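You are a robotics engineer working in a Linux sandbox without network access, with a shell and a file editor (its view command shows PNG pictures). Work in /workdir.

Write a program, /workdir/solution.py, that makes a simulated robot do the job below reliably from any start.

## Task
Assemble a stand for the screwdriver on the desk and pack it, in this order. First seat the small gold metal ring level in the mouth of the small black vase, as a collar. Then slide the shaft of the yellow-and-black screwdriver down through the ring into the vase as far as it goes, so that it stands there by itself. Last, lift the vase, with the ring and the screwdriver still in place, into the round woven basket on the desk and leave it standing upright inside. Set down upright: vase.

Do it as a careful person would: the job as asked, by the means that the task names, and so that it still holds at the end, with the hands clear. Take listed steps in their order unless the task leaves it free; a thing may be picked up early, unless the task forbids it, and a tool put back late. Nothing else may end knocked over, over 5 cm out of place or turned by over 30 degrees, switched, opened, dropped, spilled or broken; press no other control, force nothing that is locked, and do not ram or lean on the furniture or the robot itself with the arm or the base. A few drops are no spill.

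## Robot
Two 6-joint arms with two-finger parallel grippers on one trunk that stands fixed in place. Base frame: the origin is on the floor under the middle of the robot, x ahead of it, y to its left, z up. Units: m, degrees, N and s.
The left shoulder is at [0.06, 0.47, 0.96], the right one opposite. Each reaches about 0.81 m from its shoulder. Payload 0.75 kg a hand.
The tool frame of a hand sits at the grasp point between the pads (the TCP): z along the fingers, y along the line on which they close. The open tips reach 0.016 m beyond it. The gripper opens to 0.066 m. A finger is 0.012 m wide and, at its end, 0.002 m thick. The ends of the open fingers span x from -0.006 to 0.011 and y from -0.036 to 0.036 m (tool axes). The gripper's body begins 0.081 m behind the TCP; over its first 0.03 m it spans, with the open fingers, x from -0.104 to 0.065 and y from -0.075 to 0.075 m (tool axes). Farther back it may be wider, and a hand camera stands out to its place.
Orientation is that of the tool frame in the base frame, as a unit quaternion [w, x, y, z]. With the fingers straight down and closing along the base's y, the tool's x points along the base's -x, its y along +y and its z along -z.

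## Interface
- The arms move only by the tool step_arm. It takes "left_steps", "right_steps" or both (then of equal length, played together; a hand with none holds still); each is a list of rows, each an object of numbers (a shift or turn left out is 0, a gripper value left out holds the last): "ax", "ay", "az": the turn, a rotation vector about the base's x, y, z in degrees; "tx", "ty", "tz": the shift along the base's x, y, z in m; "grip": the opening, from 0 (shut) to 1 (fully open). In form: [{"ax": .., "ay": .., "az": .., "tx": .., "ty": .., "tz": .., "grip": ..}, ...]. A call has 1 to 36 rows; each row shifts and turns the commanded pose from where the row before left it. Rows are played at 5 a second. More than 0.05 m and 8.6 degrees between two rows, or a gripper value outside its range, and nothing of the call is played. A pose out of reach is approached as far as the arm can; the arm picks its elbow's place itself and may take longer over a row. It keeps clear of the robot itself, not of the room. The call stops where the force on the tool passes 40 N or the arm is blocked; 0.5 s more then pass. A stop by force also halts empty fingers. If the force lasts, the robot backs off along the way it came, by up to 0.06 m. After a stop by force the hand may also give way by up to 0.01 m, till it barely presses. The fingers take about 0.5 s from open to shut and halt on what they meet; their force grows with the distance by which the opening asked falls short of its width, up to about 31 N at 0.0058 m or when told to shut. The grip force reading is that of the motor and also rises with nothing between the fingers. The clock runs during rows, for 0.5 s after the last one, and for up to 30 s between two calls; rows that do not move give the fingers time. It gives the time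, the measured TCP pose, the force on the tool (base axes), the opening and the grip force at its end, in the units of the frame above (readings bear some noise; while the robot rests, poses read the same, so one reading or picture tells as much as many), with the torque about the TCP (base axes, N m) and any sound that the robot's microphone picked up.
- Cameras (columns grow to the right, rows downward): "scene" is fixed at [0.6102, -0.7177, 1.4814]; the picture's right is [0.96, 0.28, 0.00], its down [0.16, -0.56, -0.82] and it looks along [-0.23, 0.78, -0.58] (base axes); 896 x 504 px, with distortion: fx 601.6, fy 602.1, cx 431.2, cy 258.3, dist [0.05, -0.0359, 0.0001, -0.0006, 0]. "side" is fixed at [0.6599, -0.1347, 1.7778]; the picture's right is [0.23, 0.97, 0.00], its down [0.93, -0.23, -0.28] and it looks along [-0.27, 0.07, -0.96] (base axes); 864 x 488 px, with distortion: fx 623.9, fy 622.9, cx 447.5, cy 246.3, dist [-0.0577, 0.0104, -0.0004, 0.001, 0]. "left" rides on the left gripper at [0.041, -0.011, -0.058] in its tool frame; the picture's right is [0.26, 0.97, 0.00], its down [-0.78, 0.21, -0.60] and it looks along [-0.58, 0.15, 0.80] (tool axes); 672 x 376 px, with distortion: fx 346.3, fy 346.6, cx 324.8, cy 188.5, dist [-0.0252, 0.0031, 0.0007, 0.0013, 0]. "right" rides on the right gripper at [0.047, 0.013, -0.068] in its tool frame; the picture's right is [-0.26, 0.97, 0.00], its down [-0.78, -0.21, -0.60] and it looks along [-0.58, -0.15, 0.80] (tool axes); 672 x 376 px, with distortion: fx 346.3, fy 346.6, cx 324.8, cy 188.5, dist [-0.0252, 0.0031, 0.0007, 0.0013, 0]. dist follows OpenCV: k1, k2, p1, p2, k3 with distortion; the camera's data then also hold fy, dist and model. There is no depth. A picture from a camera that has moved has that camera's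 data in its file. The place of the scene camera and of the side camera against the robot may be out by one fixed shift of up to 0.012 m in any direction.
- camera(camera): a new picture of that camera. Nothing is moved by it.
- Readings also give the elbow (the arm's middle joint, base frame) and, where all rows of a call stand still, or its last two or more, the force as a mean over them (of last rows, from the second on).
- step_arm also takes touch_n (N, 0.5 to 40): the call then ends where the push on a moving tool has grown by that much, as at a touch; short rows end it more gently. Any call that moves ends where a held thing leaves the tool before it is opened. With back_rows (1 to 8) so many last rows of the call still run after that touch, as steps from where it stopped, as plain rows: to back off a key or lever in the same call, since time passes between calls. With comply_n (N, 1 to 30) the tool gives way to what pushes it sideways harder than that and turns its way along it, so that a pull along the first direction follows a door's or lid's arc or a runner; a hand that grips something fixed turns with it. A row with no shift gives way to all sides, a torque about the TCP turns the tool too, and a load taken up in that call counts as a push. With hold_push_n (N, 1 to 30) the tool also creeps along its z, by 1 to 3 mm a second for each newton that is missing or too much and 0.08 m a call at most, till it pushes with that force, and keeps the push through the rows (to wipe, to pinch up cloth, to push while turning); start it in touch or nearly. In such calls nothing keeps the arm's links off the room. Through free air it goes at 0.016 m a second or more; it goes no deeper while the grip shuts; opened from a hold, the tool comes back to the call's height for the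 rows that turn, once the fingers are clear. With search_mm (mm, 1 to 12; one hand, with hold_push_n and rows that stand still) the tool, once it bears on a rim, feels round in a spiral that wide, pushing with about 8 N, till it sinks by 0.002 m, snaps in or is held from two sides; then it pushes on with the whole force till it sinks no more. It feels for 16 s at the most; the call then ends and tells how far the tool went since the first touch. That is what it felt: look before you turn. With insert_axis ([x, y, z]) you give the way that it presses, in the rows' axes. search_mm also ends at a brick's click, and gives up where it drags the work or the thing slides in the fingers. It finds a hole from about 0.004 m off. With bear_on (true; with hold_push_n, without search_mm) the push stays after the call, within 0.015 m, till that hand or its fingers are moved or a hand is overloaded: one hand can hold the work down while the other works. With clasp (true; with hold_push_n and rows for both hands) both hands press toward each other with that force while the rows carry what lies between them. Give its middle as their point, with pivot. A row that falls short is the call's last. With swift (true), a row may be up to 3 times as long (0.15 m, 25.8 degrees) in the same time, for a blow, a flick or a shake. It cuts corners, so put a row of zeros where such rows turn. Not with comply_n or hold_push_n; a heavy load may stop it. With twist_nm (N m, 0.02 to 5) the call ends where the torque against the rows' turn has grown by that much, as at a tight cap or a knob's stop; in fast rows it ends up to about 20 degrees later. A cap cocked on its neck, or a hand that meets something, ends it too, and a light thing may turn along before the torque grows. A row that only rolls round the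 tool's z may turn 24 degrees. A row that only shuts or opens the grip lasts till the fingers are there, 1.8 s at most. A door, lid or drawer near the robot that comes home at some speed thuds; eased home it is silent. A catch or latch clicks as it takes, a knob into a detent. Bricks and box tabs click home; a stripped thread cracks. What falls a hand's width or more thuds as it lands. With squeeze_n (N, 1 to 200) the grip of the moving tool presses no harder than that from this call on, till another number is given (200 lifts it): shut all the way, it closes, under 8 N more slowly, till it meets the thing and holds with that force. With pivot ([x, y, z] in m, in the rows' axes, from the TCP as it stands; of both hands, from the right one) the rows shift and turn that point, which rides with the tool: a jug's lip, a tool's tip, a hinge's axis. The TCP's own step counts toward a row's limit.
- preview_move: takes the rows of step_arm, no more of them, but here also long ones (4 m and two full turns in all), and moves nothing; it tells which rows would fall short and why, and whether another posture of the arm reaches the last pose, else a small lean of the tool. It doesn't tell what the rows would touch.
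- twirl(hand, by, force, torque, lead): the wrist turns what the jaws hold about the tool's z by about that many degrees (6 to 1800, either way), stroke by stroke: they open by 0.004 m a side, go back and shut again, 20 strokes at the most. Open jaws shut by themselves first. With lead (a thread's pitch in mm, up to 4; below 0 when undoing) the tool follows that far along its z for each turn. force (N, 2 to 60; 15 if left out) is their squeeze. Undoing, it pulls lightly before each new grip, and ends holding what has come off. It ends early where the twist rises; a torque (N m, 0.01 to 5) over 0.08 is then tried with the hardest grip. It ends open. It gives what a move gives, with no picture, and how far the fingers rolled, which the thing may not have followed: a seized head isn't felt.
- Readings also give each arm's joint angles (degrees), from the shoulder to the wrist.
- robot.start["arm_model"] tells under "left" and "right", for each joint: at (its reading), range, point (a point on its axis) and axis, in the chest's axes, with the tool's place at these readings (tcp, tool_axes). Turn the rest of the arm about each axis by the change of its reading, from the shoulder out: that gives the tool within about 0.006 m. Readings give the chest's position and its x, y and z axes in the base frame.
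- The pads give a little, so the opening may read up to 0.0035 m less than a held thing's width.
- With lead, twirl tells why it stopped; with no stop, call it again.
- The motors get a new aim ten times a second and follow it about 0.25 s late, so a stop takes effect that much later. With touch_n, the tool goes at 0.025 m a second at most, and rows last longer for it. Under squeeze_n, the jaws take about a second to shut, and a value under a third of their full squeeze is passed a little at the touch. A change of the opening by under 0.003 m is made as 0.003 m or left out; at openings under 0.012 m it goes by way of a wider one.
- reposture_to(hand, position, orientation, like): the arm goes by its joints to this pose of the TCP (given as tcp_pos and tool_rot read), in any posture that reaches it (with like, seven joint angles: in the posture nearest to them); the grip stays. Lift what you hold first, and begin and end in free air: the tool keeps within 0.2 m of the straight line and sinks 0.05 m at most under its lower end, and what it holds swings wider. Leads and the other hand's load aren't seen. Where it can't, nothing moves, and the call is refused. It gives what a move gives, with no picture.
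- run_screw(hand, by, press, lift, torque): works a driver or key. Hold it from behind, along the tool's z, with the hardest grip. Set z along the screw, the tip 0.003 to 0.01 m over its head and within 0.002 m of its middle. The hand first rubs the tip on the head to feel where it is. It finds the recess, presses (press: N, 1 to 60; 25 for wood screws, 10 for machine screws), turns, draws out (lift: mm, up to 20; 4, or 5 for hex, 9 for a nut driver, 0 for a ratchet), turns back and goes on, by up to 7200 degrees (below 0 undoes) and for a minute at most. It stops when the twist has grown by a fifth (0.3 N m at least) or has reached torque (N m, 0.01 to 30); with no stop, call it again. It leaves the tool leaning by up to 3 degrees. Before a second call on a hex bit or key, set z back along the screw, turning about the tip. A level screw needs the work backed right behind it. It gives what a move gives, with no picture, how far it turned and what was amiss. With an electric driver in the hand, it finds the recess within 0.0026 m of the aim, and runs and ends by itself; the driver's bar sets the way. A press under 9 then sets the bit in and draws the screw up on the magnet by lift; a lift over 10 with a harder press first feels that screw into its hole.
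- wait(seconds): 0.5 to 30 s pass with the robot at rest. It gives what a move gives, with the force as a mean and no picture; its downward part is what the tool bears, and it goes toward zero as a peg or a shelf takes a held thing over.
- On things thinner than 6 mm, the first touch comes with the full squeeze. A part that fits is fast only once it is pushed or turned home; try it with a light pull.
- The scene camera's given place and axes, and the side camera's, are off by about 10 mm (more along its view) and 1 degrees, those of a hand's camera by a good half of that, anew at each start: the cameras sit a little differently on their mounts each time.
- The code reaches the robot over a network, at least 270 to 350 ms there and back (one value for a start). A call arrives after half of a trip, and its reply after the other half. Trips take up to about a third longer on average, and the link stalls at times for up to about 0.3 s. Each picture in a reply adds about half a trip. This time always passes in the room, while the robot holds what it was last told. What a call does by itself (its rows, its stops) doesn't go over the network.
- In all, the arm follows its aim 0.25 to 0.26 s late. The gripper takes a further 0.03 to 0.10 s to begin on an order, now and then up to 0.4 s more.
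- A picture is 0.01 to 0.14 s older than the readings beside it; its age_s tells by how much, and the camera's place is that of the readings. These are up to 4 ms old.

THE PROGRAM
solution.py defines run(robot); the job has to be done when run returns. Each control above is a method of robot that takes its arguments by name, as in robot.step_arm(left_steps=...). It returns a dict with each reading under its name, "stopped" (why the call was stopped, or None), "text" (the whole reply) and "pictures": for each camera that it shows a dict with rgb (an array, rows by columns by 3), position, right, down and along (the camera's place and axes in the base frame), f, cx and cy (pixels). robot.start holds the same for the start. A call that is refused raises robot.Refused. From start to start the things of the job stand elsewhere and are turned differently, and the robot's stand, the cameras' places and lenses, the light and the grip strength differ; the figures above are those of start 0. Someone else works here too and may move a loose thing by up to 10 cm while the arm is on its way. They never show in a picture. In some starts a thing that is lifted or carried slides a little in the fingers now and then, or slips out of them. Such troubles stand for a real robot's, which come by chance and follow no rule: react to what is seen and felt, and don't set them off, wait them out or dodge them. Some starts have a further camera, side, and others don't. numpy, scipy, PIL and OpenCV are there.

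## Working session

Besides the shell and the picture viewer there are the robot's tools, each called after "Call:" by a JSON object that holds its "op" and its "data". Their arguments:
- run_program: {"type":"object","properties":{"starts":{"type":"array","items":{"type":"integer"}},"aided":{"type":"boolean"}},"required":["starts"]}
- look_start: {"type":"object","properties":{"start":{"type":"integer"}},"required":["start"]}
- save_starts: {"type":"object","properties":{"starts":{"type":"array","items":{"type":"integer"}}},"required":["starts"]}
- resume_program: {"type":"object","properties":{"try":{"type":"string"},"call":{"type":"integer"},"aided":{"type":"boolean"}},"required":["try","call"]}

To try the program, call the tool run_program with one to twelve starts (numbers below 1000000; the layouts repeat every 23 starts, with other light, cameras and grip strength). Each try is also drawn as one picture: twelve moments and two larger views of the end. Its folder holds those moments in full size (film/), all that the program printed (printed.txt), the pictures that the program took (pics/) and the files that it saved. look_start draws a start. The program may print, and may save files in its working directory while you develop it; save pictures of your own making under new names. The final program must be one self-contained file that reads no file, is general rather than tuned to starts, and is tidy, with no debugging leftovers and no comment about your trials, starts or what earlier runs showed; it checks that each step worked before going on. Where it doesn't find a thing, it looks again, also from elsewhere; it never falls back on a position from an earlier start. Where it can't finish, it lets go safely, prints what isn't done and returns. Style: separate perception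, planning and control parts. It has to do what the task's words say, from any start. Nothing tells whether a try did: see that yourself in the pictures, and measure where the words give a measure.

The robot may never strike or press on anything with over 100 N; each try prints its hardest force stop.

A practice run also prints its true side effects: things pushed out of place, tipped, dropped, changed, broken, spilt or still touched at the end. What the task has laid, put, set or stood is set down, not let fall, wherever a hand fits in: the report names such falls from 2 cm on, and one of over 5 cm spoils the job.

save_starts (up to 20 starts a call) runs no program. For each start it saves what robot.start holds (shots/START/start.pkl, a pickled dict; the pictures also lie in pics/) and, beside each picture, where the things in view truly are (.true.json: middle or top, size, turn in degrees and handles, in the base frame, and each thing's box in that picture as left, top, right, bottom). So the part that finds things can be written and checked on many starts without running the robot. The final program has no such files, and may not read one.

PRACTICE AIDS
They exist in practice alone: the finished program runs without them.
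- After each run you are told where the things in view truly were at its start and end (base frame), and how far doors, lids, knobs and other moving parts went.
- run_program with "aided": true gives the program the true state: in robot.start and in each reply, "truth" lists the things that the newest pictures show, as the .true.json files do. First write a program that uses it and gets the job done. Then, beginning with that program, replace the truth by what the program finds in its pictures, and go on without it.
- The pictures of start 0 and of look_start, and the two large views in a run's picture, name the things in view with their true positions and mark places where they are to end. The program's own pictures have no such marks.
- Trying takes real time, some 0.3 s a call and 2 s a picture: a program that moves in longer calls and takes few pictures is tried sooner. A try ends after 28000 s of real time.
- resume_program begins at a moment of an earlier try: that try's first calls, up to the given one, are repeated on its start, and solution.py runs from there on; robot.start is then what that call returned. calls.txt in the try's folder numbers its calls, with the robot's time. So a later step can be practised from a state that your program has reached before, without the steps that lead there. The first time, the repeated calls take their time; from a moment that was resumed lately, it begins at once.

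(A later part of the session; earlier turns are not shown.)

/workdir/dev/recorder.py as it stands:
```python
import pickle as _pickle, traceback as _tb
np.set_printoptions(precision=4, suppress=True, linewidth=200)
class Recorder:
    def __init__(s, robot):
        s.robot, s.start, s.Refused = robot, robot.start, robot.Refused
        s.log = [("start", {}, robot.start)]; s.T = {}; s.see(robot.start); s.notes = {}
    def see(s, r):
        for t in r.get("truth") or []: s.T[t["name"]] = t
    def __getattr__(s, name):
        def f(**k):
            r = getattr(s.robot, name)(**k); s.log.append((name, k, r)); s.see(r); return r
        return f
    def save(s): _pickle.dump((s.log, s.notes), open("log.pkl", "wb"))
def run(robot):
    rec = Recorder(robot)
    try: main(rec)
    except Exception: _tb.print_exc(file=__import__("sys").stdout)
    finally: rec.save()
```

```bash
cd /workdir && ls && cat build.py && wc -l src/* dev/* && ls runs
```

```text
__pycache__
a1.py
a2.py
a3.py
a4.py
a5.py
ba.py
build.py
camvar.py
crops.py
dev
devlib.py
fit1.py
kin.py
lib.py
mont.py
pics
runs
sfm.py
shots
solution.py
src
start0
tab.py
v
import glob,sys
s='\n\n'.join(open(f).read() for f in sorted(glob.glob('/workdir/src/*.py')))
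open('/workdir/lib.py','w').write(s)
if len(sys.argv)>1: s+='\n\n'+open(f'/workdir/dev/{sys.argv[1]}.py').read()+'\n\n'+open('/workdir/dev/recorder.py').read()
open('/workdir/solution.py','w').write(s)
  189 src/10_geometry.py
  145 src/20_calibration.py
  150 src/50_control.py
   19 dev/common.py
   33 dev/geo.py
   18 dev/recorder.py
  554 total
003_start2
004_start2
004_start6
005_start3
006_start2
006_start9
```

```bash
cd /workdir && cat src/10_geometry.py src/20_calibration.py
```

```text
"""Builds a screwdriver stand from a vase and a ring, and packs it into a basket.

The parts, in order: geometry, calibration, perception, planning, control, and the job itself.
Lengths are in metres and angles in radians, unless a name says otherwise.
"""
from collections import namedtuple
from itertools import combinations

import cv2
import numpy as np
from scipy import ndimage
from scipy.optimize import least_squares
from scipy.spatial.transform import Rotation

# ======================================================================================
# Geometry
# ======================================================================================

HANDS = ("left", "right")
DESK_Z = 0.80
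UP = np.array([0.0, 0.0, 1.0])
JOINTS = [0, 1, 3, 4, 5, 6]  # the entries of a seven-joint reading that really turn

Pose = namedtuple("Pose", "p R")


def unit(v):
    v = np.asarray(v, float)
    return v / np.maximum(np.linalg.norm(v, axis=-1, keepdims=True), 1e-12)


def turn(vector):
    """The rotation matrix of a rotation vector."""
    return cv2.Rodrigues(np.asarray(vector, float))[0]


def turn_vector(matrix):
    return Rotation.from_matrix(matrix).as_rotvec()


def angle_between(a, b):
    return float(np.arccos(np.clip(unit(a) @ unit(b), -1, 1)))


def heading(yaw):
    return np.array([np.cos(yaw), np.sin(yaw), 0.0])


def frame_about(axis):
    """A rotation matrix whose third column is the axis."""
    z = unit(axis)
    x = unit(np.cross([0.0, 1.0, 0.0] if abs(z[1]) < 0.9 else UP, z))
    return np.column_stack([x, np.cross(z, x), z])


def tool_axes(yaw, tilt, roll=0.0):
    """Fingers down, leant toward the heading by tilt, then rocked about that heading by roll."""
    return turn(UP * yaw) @ turn([roll, 0, 0]) @ turn([0, -tilt, 0]) @ np.diag([-1.0, 1.0, -1.0])


def reading_pose(reading, hand):
    w, x, y, z = reading[hand + "_tool_rot"]
    return Pose(np.array(reading[hand + "_tcp_pos"], float), Rotation.from_quat([x, y, z, w]).as_matrix())


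def reading_joints(reading, hand):
    return np.radians(np.array(reading[hand + "_joint angles"], float)[JOINTS])


class Chain:
    """The kinematics of one arm, with the zero errors of its joints once they are calibrated."""

    def __init__(self, start, hand):
        model = start["arm_model"][hand]
        chest = np.array(start["chest position"], float)
        self.home = np.radians(np.array(model["at"])[JOINTS])
        self.limits = np.radians(np.array(model["range"])[JOINTS])
        self.points = np.array(model["point"])[JOINTS] + chest
        self.axes = unit(np.array(model["axis"])[JOINTS])
        self.tool = Pose(np.array(model["tcp"]) + chest,
                         Rotation.from_matrix(np.array(model["tool_axes"]).T).as_matrix())
        self.shoulder = self.points[1]
        self.zero_error = np.zeros(6)

    def links(self, q):
        """The tool's pose, and a point on each joint's axis and that axis, for joint angles q."""
        R, t, points, axes = np.eye(3), np.zeros(3), [], []
        for point, axis, angle in zip(self.points, self.axes, q - self.home):
            points.append(R @ point + t)
            axes.append(R @ axis)
            R = R @ turn(axis * angle)
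            t = points[-1] - R @ point
        return Pose(R @ self.tool.p + t, R @ self.tool.R), np.array(points), np.array(axes)

    def pose(self, q):
        return self.links(q)[0]

    def true_pose(self, q):
        """Where the tool really is when the joints read q."""
        return self.pose(q + self.zero_error)

    def correction(self, q, zero_error=None):
        """The rigid motion (R, t) that takes what is read at joint angles q to what is true."""
        read = self.pose(q)
        true = self.pose(q + (self.zero_error if zero_error is None else zero_error))
        R = true.R @ read.R.T
        return R, true.p - R @ read.p

    def solve(self, goal, seed, free_axis=None, true=True):
        """Joint readings near the seed that put the tool at the goal, or None.

        With free_axis the tool may end turned about that axis, and the forearm keeps its roll.
        """
        offset = self.zero_error if true else 0.0
        q = np.array(seed, float)
        keep = np.eye(3) if free_axis is None else frame_about(free_axis)[:, :2].T
        moving = [0, 1, 2, 3, 4, 5] if free_axis is None else [0, 1, 2, 4, 5]
        for _ in range(40):
            pose, points, axes = self.links(q + offset)
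            if free_axis is None:
                twist = turn_vector(goal.R @ pose.R.T)
            else:
                twist = np.cross(pose.R @ goal.R.T @ free_axis, free_axis)
            miss = np.r_[goal.p - pose.p, 0.2 * keep @ twist]
            if np.abs(miss).max() < 2e-5:
                inside = np.all(q > self.limits[:, 0] + 0.05) and np.all(q < self.limits[:, 1] - 0.05)
                return q if inside else None
            jacobian = np.vstack([np.cross(axes, pose.p - points).T, 0.2 * keep @ axes.T])[:, moving]
            step = np.linalg.solve(jacobian.T @ jacobian + 2e-6 * np.eye(len(moving)), jacobian.T @ miss)
            q[moving] += step * min(1.0, 0.4 / max(np.abs(step).max(), 1e-9))
        return None


class View:
    """One picture together with the best known place of its camera."""

    def __init__(self, name, picture, reading):
        self.name = name
        self.rgb = np.asarray(picture["rgb"])
        self.height, self.width = self.rgb.shape[:2]
        self.K = np.array([[picture["f"], 0, picture["cx"]],
                           [0, picture.get("fy", picture["f"]), picture["cy"]], [0, 0, 1.0]])
        self.dist = np.array(picture.get("dist", np.zeros(5)), float)
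        axes = np.column_stack([picture["right"], picture["down"], picture["along"]])
        self.given = Pose(np.array(picture["position"], float), Rotation.from_matrix(axes).as_matrix())
        self.p, self.R = self.given
        self.joints = {hand: reading_joints(reading, hand) for hand in HANDS}
        self.openings = {hand: reading[hand + "_gripper_width"] for hand in HANDS}
        self.tool = reading_pose(reading, name) if name in HANDS else None
        self.clear = np.ones((self.height, self.width), np.uint8)  # 0 where the robot hides the scene

    def pixels(self, local):
        """The pixels of points that are given in the camera's own axes."""
        depth = np.maximum(local[..., 2], 1e-3)
        x, y = local[..., 0] / depth, local[..., 1] / depth
        r2 = np.minimum(x * x + y * y, 1.6)
        k1, k2, p1, p2, k3 = self.dist
        radial = 1 + r2 * (k1 + r2 * (k2 + r2 * k3))
        u = x * radial + 2 * p1 * x * y + p2 * (r2 + 2 * x * x)
        v = y * radial + p1 * (r2 + 2 * y * y) + 2 * p2 * x * y
        uv = np.stack([self.K[0, 0] * u + self.K[0, 2], self.K[1, 1] * v + self.K[1, 2]], -1)
        return np.where(local[..., 2:] > 1e-3, np.clip(uv, -2e4, 2e4), -2e4)

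    def project(self, points):
        return self.pixels((np.asarray(points, float) - self.p) @ self.R)

    def local_rays(self, uv):
        flat = cv2.undistortPoints(np.asarray(uv, float).reshape(-1, 1, 2), self.K, self.dist).reshape(-1, 2)
        return np.column_stack([flat, np.ones(len(flat))])

    def pixel_size(self, point):
        """The width that one pixel covers at a point."""
        return float(np.linalg.norm(point - self.p)) / self.K[0, 0]


def sample(image, uv, outside=0.0):
    """Bilinear look-up of an image at an array of pixel places."""
    shape = uv.shape[:-1]
    flat = uv.reshape(-1, 2).astype(np.float32)
    count = len(flat)
    grid = np.resize(flat, (count // 1024 + 1, 1024, 2))
    values = cv2.remap(image, grid, None, cv2.INTER_LINEAR, borderValue=(outside,) * 4)
    return values.reshape(-1, *image.shape[2:])[:count].reshape(*shape, *image.shape[2:])


def desk_grid(cell, z=DESK_Z, x_range=(0.2, 0.85), y_range=(-0.6, 0.45)):
    """A regular grid of points over the working area, indexed [x, y]."""
    x, y = np.meshgrid(np.arange(*x_range, cell), np.arange(*y_range, cell), indexing="ij")
    return np.stack([x, y, np.full_like(x, z)], -1)
# ======================================================================================
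# Calibration: the joints' zero errors and the cameras' mounts, from the grain of the desk
# ======================================================================================

# The outline of an open finger's inner face near its end, as (x, z) in the tool frame.
FINGER_EDGES = np.array([[0.0145, -0.006], [0.0067, 0.016], [-0.0028, 0.016], [-0.0075, -0.014]])
Features = namedtuple("Features", "xy rays descriptors angles")


def finger_silhouette(views):
    """The pixels that stay dark and colourless in all pictures of one hand camera: its open fingers."""
    brightest = np.percentile([cv2.blur(v.rgb, (3, 3)) for v in views], 90, axis=0)
    dark = (brightest[..., 0] < 0.5 * np.percentile(brightest[..., 0], 65)).astype(np.uint8)
    dark = cv2.morphologyEx(dark, cv2.MORPH_OPEN, np.ones((3, 3), np.uint8))
    count, labels, stats, _ = cv2.connectedComponentsWithStats(dark)
    large = [i for i in range(1, count) if stats[i, cv2.CC_STAT_AREA] > 0.02 * dark.size]
    return np.isin(labels, large).astype(np.uint8)


def desk_features(view, usable):
    """SIFT features of the picture as it would look from straight above the desk."""
    cell = 0.001
    grid = desk_grid(cell)
    grey = np.log(view.rgb.astype(np.float32).mean(2) + 12)
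    grey = np.clip(128 + 250 * (grey - cv2.GaussianBlur(grey, (0, 0), 12)), 0, 255).astype(np.uint8)
    uv = view.project(grid).astype(np.float32)
    flat = cv2.remap(grey, uv, None, cv2.INTER_CUBIC, borderValue=128)
    mask = cv2.erode(cv2.remap(usable, uv, None, cv2.INTER_NEAREST), np.ones((7, 7), np.uint8))
    points, descriptors = cv2.SIFT_create(2500, contrastThreshold=0.015, edgeThreshold=8).detectAndCompute(flat, mask)
    if len(points) < 12:
        return None
    places = grid[0, 0] + cell * np.array([[k.pt[1], k.pt[0], 0.0] for k in points])
    return Features(places[:, :2].astype(np.float32), view.local_rays(view.project(places)),
                    np.sqrt(descriptors / descriptors.sum(1, keepdims=True)),
                    np.array([k.angle for k in points], np.float32))


def match_features(a, b):
    """Index pairs of the features that show the same spots of the desk."""
    cost = 2 - 2 * a.descriptors @ b.descriptors.T
    apart = np.hypot(a.xy[:, None, 0] - b.xy[None, :, 0], a.xy[:, None, 1] - b.xy[None, :, 1])
    cost[(apart > 0.1) | (np.abs((a.angles[:, None] - b.angles[None] + 180) % 360 - 180) > 25)] = 4
    rows, best = np.arange(len(cost)), cost.argmin(1)
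    first, second = np.partition(cost, 1, axis=1)[:, :2].T
    good = (first < 0.6 * second) & (first < 0.25) & (cost.argmin(0)[best] == rows)
    rows, best = rows[good], best[good]
    if len(rows) >= 10:
        _, inliers = cv2.findHomography(1000 * a.xy[rows], 1000 * b.xy[best], cv2.RANSAC, 1.5)
        if inliers is not None and inliers.sum() >= 10:
            kept = np.flatnonzero(inliers.ravel())
            kept = kept[::len(kept) // 80 + 1]
            return rows[kept], best[kept]
    return rows[:0], best[:0]


class Calibration:
    """Finds how the arms and cameras truly stand, and puts each new picture in its true place."""

    def __init__(self, chains, cameras):
        self.chains = chains
        self.slots, spread = {}, []
        for name in cameras:
            start = len(spread)
            if name in HANDS:  # turn and shift of the mount, then the joints' zero errors
                spread += [0.008] * 3 + [0.005] * 3 + [0.015, 0.008, 0.008, 0.04, 0.03, 0.05]
            else:
                spread += [0.015] * 3 + [0.01] * 3
            self.slots[name] = slice(start, len(spread))
        self.spread = np.array(spread)
        self.values = np.zeros(len(spread))

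    def mounted(self, view, values):
        """The camera's pose with the error of its mount, but not that of the arm, taken out."""
        own = values[self.slots[view.name]]
        frame = view.tool.R if view.tool else np.eye(3)
        return Pose(view.given.p + frame @ own[3:6], turn(frame @ own[:3]) @ view.given.R)

    def camera_pose(self, view, values):
        pose = self.mounted(view, values)
        if view.name not in HANDS:
            return pose
        R, t = self.chains[view.name].correction(view.joints[view.name], values[self.slots[view.name]][6:])
        return Pose(R @ pose.p + t, R @ pose.R)

    def place(self, view):
        view.p, view.R = self.camera_pose(view, self.values)
        return view

    def finger_misfit(self, view, distance_map, values):
        """How far, in pixels, the edges of the finger model lie from those of the silhouette."""
        steps = np.linspace(0.15, 0.85, 5)[:, None, None]
        xz = (FINGER_EDGES[:-1] + steps * np.diff(FINGER_EDGES, axis=0))[:, 1:].reshape(-1, 2)
        half = view.openings[view.name] / 2
        points = np.array([[x, y, z] for y in (-half, half) for x, z in xz])
        camera = self.mounted(view, values)
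        uv = view.pixels((view.tool.p + points @ view.tool.R.T - camera.p) @ camera.R)
        return ndimage.map_coordinates(distance_map, [uv[:, 1], uv[:, 0]], order=1, mode="nearest")

    def fit(self, views):
        """Adjusts all errors so that the views agree on the desk. Returns the good matches per camera."""
        masks, outlines = {}, []
        for hand in HANDS:
            own = [v for v in views if v.name == hand]
            fingers = finger_silhouette(own)
            masks[hand] = cv2.erode(1 - fingers, np.ones((9, 9), np.uint8))
            signed = ndimage.distance_transform_edt(1 - fingers) - ndimage.distance_transform_edt(fingers)
            outlines.append((own[0], ndimage.gaussian_filter(signed, 1.0)))
        features = [desk_features(self.place(v), masks.get(v.name, v.clear)) for v in views]
        owners, rays = [], []
        for i, j in combinations(range(len(views)), 2):
            if features[i] and features[j]:
                a, b = match_features(features[i], features[j])
                owners += [(i, j)] * len(a)
                rays += list(zip(features[i].rays[a], features[j].rays[b]))
        if not owners:
            return dict.fromkeys(self.slots, 0)
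        owners, rays = np.array(owners), np.array(rays)

        def desk_misfit(values):
            poses = [self.camera_pose(v, values) for v in views]
            origins = np.array([pose.p for pose in poses])[owners]
            directions = np.einsum("nkij,nkj->nki", np.array([pose.R for pose in poses])[owners], rays)
            depths = (DESK_Z - origins[..., 2]) / directions[..., 2]
            spots = origins + directions * depths[..., None]
            return 400 * (spots[:, 0] - spots[:, 1])[:, :2] / np.linalg.norm(depths, axis=1, keepdims=True)

        def residuals(scaled, weights, finger_weight):
            values = scaled * self.spread
            fingers = [finger_weight * self.finger_misfit(v, signed, values) for v, signed in outlines]
            return np.concatenate([(desk_misfit(values) * weights[:, None]).ravel(), scaled, *fingers])

        weights = np.full(len(owners), 0.1)
        for scale, finger_weight in ((8, 0), (4, 0), (2, 0), (1.5, 0), (1, FINGER_WEIGHT), (1, FINGER_WEIGHT), (1, FINGER_WEIGHT)):
            self.values = self.spread * least_squares(
                residuals, self.values / self.spread, args=(weights, finger_weight), loss="soft_l1", max_nfev=4).x
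            misfit = np.linalg.norm(desk_misfit(self.values), axis=1)
            weights = 0.5 / (1 + (misfit / scale) ** 2)
        for hand in HANDS:
            self.chains[hand].zero_error = self.values[self.slots[hand]][6:].copy()
        self.debug = (np.median(misfit), [self.finger_misfit(v, s, self.values) for v, s in outlines], outlines)
        names = np.array([self.place(v).name for v in views])[owners]
        return {name: int(np.sum((names == name).any(1) & (misfit < 1.5))) for name in self.slots}


FINGER_WEIGHT = 0.0
```

```bash
cd /workdir && cat src/50_control.py dev/common.py dev/recorder.py dev/geo.py
```

```text
# ======================================================================================
# Control
# ======================================================================================

FULL_OPENING = 0.066

# A soft joint rests behind its aim: it sags by SAG x its gravity moment, and friction holds it
# up to PLAY + PLAY_PER_LOAD x that moment to either side (degrees; moments in N m).
SAG = np.array([0.0, 0.163, 0.09, 0.73, 0.73, 0.0])
PLAY = np.array([0.16, 0.38, 0.27, 0.16, 0.16, 0.17])
PLAY_PER_LOAD = np.array([0.0, 0.095, 0.025, 0.0, 0.0, 0.0])


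class Setback(Exception):
    """A step did not work out, but may be tried again."""


class Link:
    """The line to the robot, which keeps the newest readings."""

    def __init__(self, robot):
        self.robot = robot
        self.reading = robot.start

    def call(self, control, **arguments):
        try:
            reply = getattr(self.robot, control)(**arguments)
        except self.robot.Refused as refusal:
            raise Setback(f"{control} was refused: {refusal}") from refusal
        if "left_tcp_pos" in reply:
            self.reading = reply
        return reply

    def picture(self, camera):
        return View(camera, self.call("camera", camera=camera)["pictures"][camera], self.reading)


class Arm:
    """Moves one hand to true poses, making up for the sag and the friction of its joints."""

    def __init__(self, link, hand, chain):
        self.link, self.hand, self.chain = link, hand, chain
        self.payload = 0.0
        self.synchronise()

    @property
    def joints(self):
        """The joint angles, refined with the pose reading, which is the finer of the two."""
        coarse = reading_joints(self.link.reading, self.hand)
        pose, points, axes = self.chain.links(coarse)
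        jacobian = np.cross(axes, pose.p - points).T
        miss = reading_pose(self.link.reading, self.hand).p - pose.p
        return coarse + jacobian.T @ np.linalg.solve(jacobian @ jacobian.T + 0.01 * np.eye(3), miss)

    @property
    def pose(self):
        return self.chain.true_pose(self.joints)

    @property
    def opening(self):
        return self.link.reading[self.hand + "_gripper_width"]

    def synchronise(self):
        """Makes the robot's commanded pose a known one, close to where the arm stands."""
        q = self.joints
        self.push = np.zeros(6)  # each joint's place within its play, from -1 to 1
        self.command = self.chain.pose(q - self.lag(q, self.push))
        x, y, z, w = Rotation.from_matrix(self.command.R).as_quat()
        self.link.call("reposture_to", hand=self.hand, position=self.command.p.tolist(),
                       orientation=[float(w), float(x), float(y), float(z)],
                       like=np.degrees(np.insert(q, 2, 0.0)).tolist())

    def sag_and_play(self, q):
        pose, points, axes = self.chain.links(q)
        masses = ((points[2], 0.9, 2), (points[4], 0.75, 3), (0.6 * points[4] + 0.4 * pose.p, 0.75, 5),
                  (pose.p, self.payload, 5))
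        moment = np.zeros(6)
        for place, mass, carriers in masses:
            moment[:carriers] += np.sum(np.cross(place - points, -9.81 * mass * UP) * axes, axis=1)[:carriers]
        return np.radians(SAG * moment), np.radians(PLAY + PLAY_PER_LOAD * np.abs(moment))

    def lag(self, q, push):
        sag, play = self.sag_and_play(q)
        return sag - push * play

    def follow(self, path, opening=None, **options):
        """Plays a list of joint angles, one a row. What the lag model misses now is carried along."""
        previous = self.joints
        expected = self.chain.pose(previous - self.lag(previous, self.push))
        shift, twist = self.command.p - expected.p, self.command.R @ expected.R.T
        rows, length = [], 0.0
        for q in path:
            moved = np.abs(q - previous) > np.radians(0.04)
            self.push = np.where(moved, np.sign(q - previous), self.push)
            length += np.linalg.norm(self.chain.pose(q).p - self.chain.pose(previous).p)
            previous = np.where(moved, q, previous)
            aim = self.chain.pose(q - self.lag(q, self.push))
            share = np.exp(-length / 0.25)
            aim = Pose(aim.p + share * shift, turn(share * turn_vector(twist)) @ aim.R)
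            step = np.r_[aim.p - self.command.p, np.degrees(turn_vector(aim.R @ self.command.R.T))]
            parts = int(max(np.linalg.norm(step[:3]) / 0.049, np.linalg.norm(step[3:]) / 8.5)) + 1
            rows += [dict(zip(("tx", "ty", "tz", "ax", "ay", "az"), (step / parts).tolist())) for _ in range(parts)]
            self.command = aim
        rows.append({"tz": 0.0})
        if opening is not None:
            rows[0]["grip"] = opening / FULL_OPENING
        for first in range(0, len(rows), 36):
            reply = self.link.call("step_arm", **{self.hand + "_steps": rows[first:first + 36]}, **options)
            if reply["stopped"]:
                self.synchronise()
                raise Setback(f"the {self.hand} arm was stopped: {reply['stopped']}")

    def swing(self, goal, pace=0.03, **options):
        """Goes to joint angles along a straight line in joint space."""
        start = self.joints
        travel = np.linalg.norm(self.chain.pose(goal).p - self.chain.pose(start).p)
        count = int(max(travel / pace, np.abs(goal - start).max() / (4 * pace))) + 1
        self.follow([start + (goal - start) * s for s in eased(count)], **options)

    def slide(self, goal, pace=0.02, free_axis=None, **options):
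        """Goes to a true pose along a straight line."""
        q, start = self.joints, self.pose
        twist = turn_vector(goal.R @ start.R.T)
        count = int(max(np.linalg.norm(goal.p - start.p) / pace, np.linalg.norm(twist) / (4 * pace))) + 1
        path = []
        for s in eased(count):
            q = self.chain.solve(Pose(start.p + s * (goal.p - start.p), turn(s * twist) @ start.R), q, free_axis)
            if q is None:
                raise Setback(f"the {self.hand} hand cannot reach {goal.p.round(3)}")
            path.append(q)
        self.follow(path, **options)

    def settle(self, goal, tolerance=0.001, free_axis=None, pace=0.02):
        """Slides to a pose, then corrects until the readings agree with it."""
        for _ in range(5):
            self.slide(goal, pace, free_axis)
            if np.linalg.norm(self.pose.p - goal.p) < tolerance:
                break

    def grip(self, opening, squeeze=200):
        rows = [{"grip": opening / FULL_OPENING}, {"tz": 0.0}]
        self.link.call("step_arm", **{self.hand + "_steps": rows}, squeeze_n=squeeze)


def eased(count):
    """Shares of a way, from its first step to its end, with shorter steps at both ends."""
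    if count < 3:
        return np.arange(1, count + 1) / count
    steps = np.r_[0.5, np.ones(count - 1), 0.5]
    return np.cumsum(steps) / steps.sum()
SURVEY = {"left": [(46, 7, 78, 0, 100, 0), (44, 12, 74, -22, 100, -35), (46, 20, 58, 0, 118, 20), (50, 16, 70, 18, 95, 85), (44, 5, 87, 17, 74, 64), (52, 8, 88, 8, 73, 31), (49, -13, 113, 0, 58, 5)],
          "right": [(39, 1, 85, 0, 99, 0), (42, 14, 72, -22, 100, -35), (42, 20, 58, 0, 118, 35), (48, 22, 62, 15, 104, 85), (36, -2, 96, 19, 75, 57), (45, 4, 94, 9, 73, 23), (39, -18, 116, 0, 60, 0)]}
PARK = {"right": (25, -15, 95, 0, 85, 0), "left": (55, -25, 100, 0, 85, 0)}
def setup(rec):
    link = Link(rec)
    chains = {h: Chain(rec.start, h) for h in HANDS}
    views = [View(n, p, rec.start) for n, p in rec.start["pictures"].items()]
    cal = Calibration(chains, [v.name for v in views])
    arms = {h: Arm(link, h, chains[h]) for h in HANDS}
    arms["left"].swing(np.radians(PARK["left"]))
    for h in ("right", "left"):
        for q in SURVEY[h]:
            arms[h].swing(np.radians(q), pace=0.04); views.append(link.picture(h))
        arms[h].swing(np.radians(PARK[h]), pace=0.04)
    views += [link.picture(n) for n in cal.slots if n not in HANDS]
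    good = cal.fit(views)
    rec.notes["cal"] = cal.values
    print(good, cal.debug[0], [np.abs(f).mean() for f in cal.debug[1]])
    return link, chains, cal, arms
import pickle as _pickle, traceback as _tb
np.set_printoptions(precision=4, suppress=True, linewidth=200)
class Recorder:
    def __init__(s, robot):
        s.robot, s.start, s.Refused = robot, robot.start, robot.Refused
        s.log = [("start", {}, robot.start)]; s.T = {}; s.see(robot.start); s.notes = {}
    def see(s, r):
        for t in r.get("truth") or []: s.T[t["name"]] = t
    def __getattr__(s, name):
        def f(**k):
            r = getattr(s.robot, name)(**k); s.log.append((name, k, r)); s.see(r); return r
        return f
    def save(s): _pickle.dump((s.log, s.notes), open("log.pkl", "wb"))
def run(robot):
    rec = Recorder(robot)
    try: main(rec)
    except Exception: _tb.print_exc(file=__import__("sys").stdout)
    finally: rec.save()
exec(open('/workdir/dev/common.py').read())
def main(rec):
    link, chains, cal, arms = setup(rec)
    T = lambda n: np.array(rec.T[n]["centre"]) * [1, 1, 0]
    def visit(h, p, yaw, tilt, roll=0, seed=(45, 10, 80, 0, 60, 0), precise=False, free=None):
        g = Pose(p, tool_axes(*np.radians([yaw, tilt, roll]))); q = chains[h].solve(g, np.radians(seed), free)
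        if q is None: print("unreach", h, p); return
        arms[h].swing(q); e = [1000 * (arms[h].pose.p - p)]
        if precise:
            for i in range(3): arms[h].slide(g, free_axis=free); e.append(1000 * (arms[h].pose.p - p))
            print(h, np.round(e, 1).tolist(), np.degrees(arms[h].joints).round(0))
        link.picture(h)
    V, S, B, G = T("clay vase"), T("cross screwdriver"), T("coiled basket"), T("throwing ring")
    visit("right", B + [-0.03, -0.02, 0.98], 30, 0)
    visit("right", S + [-0.01, -0.06, 0.93], 85, 0)
    visit("right", S + [-0.05, 0, 0.95], 0, 20)
    visit("right", S + [-0.045, 0, 0.87], 0, 20, precise=True)
    visit("right", G + [-0.02, -0.02, 0.95], 50, 10)
    visit("right", G + [-0.0, -0.0, 0.85], 50, 20, precise=True)
    visit("right", G + [-0.0, -0.0, 0.97], 50, 20)
    d = unit((V - chains["right"].shoulder) * [1, 1, 0]); yaw = np.degrees(np.arctan2(d[1], d[0]))
    visit("right", V - 0.12 * d + 0.98 * UP, yaw, 65, free=UP)
    visit("right", V - 0.09 * d + 0.90 * UP, yaw, 60, free=UP, precise=True)
    visit("right", T("clay vase") - 0.05 * d + 0.915 * UP, yaw, 65, free=UP, precise=True)
    for n in cal.slots: link.picture(n)
    visit("right", V - 0.12 * d + 1.0 * UP, yaw, 60, free=UP)
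    arms["right"].swing(np.radians(PARK["right"]))
    visit("left", T("clay vase") + [-0.02, 0.02, 1.0], -45, 0)
    visit("left", T("clay vase") + [0, 0, 0.945], -45, 0, precise=True)
    visit("left", T("clay vase") + [0, 0, 0.945], -15, 15, precise=True)
    visit("left", T("clay vase") + [0, 0, 1.0], -15, 15)
    visit("left", V + [0.13, 0.06, 0.95], -15, 0)
    for w in (0.044, 0.032): arms["left"].grip(w); link.picture("left")
```

```bash
cd /workdir && ls runs/006_start2 runs/006_start2/pics && cat mont.py && python3 mont.py v/m.png 4 480 $(ls runs/006_start2/pics/*.png | tail -n 21 | head -n 20)
```

```text
runs/006_start2:
calls.txt
film
film.png
log.pkl
pics
printed.txt
solution.py

runs/006_start2/pics:
000_left.json
000_left.png
000_right.json
000_right.png
000_scene.json
000_scene.png
000_side.json
000_side.png
006_right.json
006_right.png
008_right.json
008_right.png
011_right.json
011_right.png
013_right.json
013_right.png
016_right.json
016_right.png
018_right.json
018_right.png
021_right.json
021_right.png
024_left.json
024_left.png
027_left.json
027_left.png
029_left.json
029_left.png
032_left.json
032_left.png
034_left.json
034_left.png
037_left.json
037_left.png
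039_left.json
039_left.png
042_scene.json
042_scene.png
043_side.json
043_side.png
046_right.json
046_right.png
048_right.json
048_right.png
051_right.json
051_right.png
057_right.json
057_right.png
059_right.json
059_right.png
065_right.json
065_right.png
068_right.json
068_right.png
070_right.json
070_right.png
076_right.json
076_right.png
082_right.json
082_right.png
083_scene.json
083_scene.png
084_right.json
084_right.png
085_left.json
085_left.png
086_side.json
086_side.png
088_right.json
088_right.png
092_left.json
092_left.png
098_left.json
098_left.png
104_left.json
104_left.png
106_left.json
106_left.png
108_left.json
108_left.png
110_left.json
110_left.png
113_left.json
113_left.png
import sys,cv2,numpy as np
def mont(files,out,cols,w):
    ims=[]
    for f in files:
        im=cv2.imread(f)
        if im is None: im=np.zeros((376,672,3),np.uint8)
        h=int(w*0.5625)
        im=cv2.resize(im,(w,h),interpolation=cv2.INTER_AREA)
        cv2.putText(im,f[-28:],(3,12),0,0.4,(0,255,255),1)
        ims.append(im)
    while len(ims)%cols: ims.append(np.zeros_like(ims[0]))
    cv2.imwrite(out,np.vstack([np.hstack(ims[i:i+cols]) for i in range(0,len(ims),cols)]))
if __name__=='__main__':
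    mont(sys.argv[4:],sys.argv[1],int(sys.argv[2]),int(sys.argv[3]))
```

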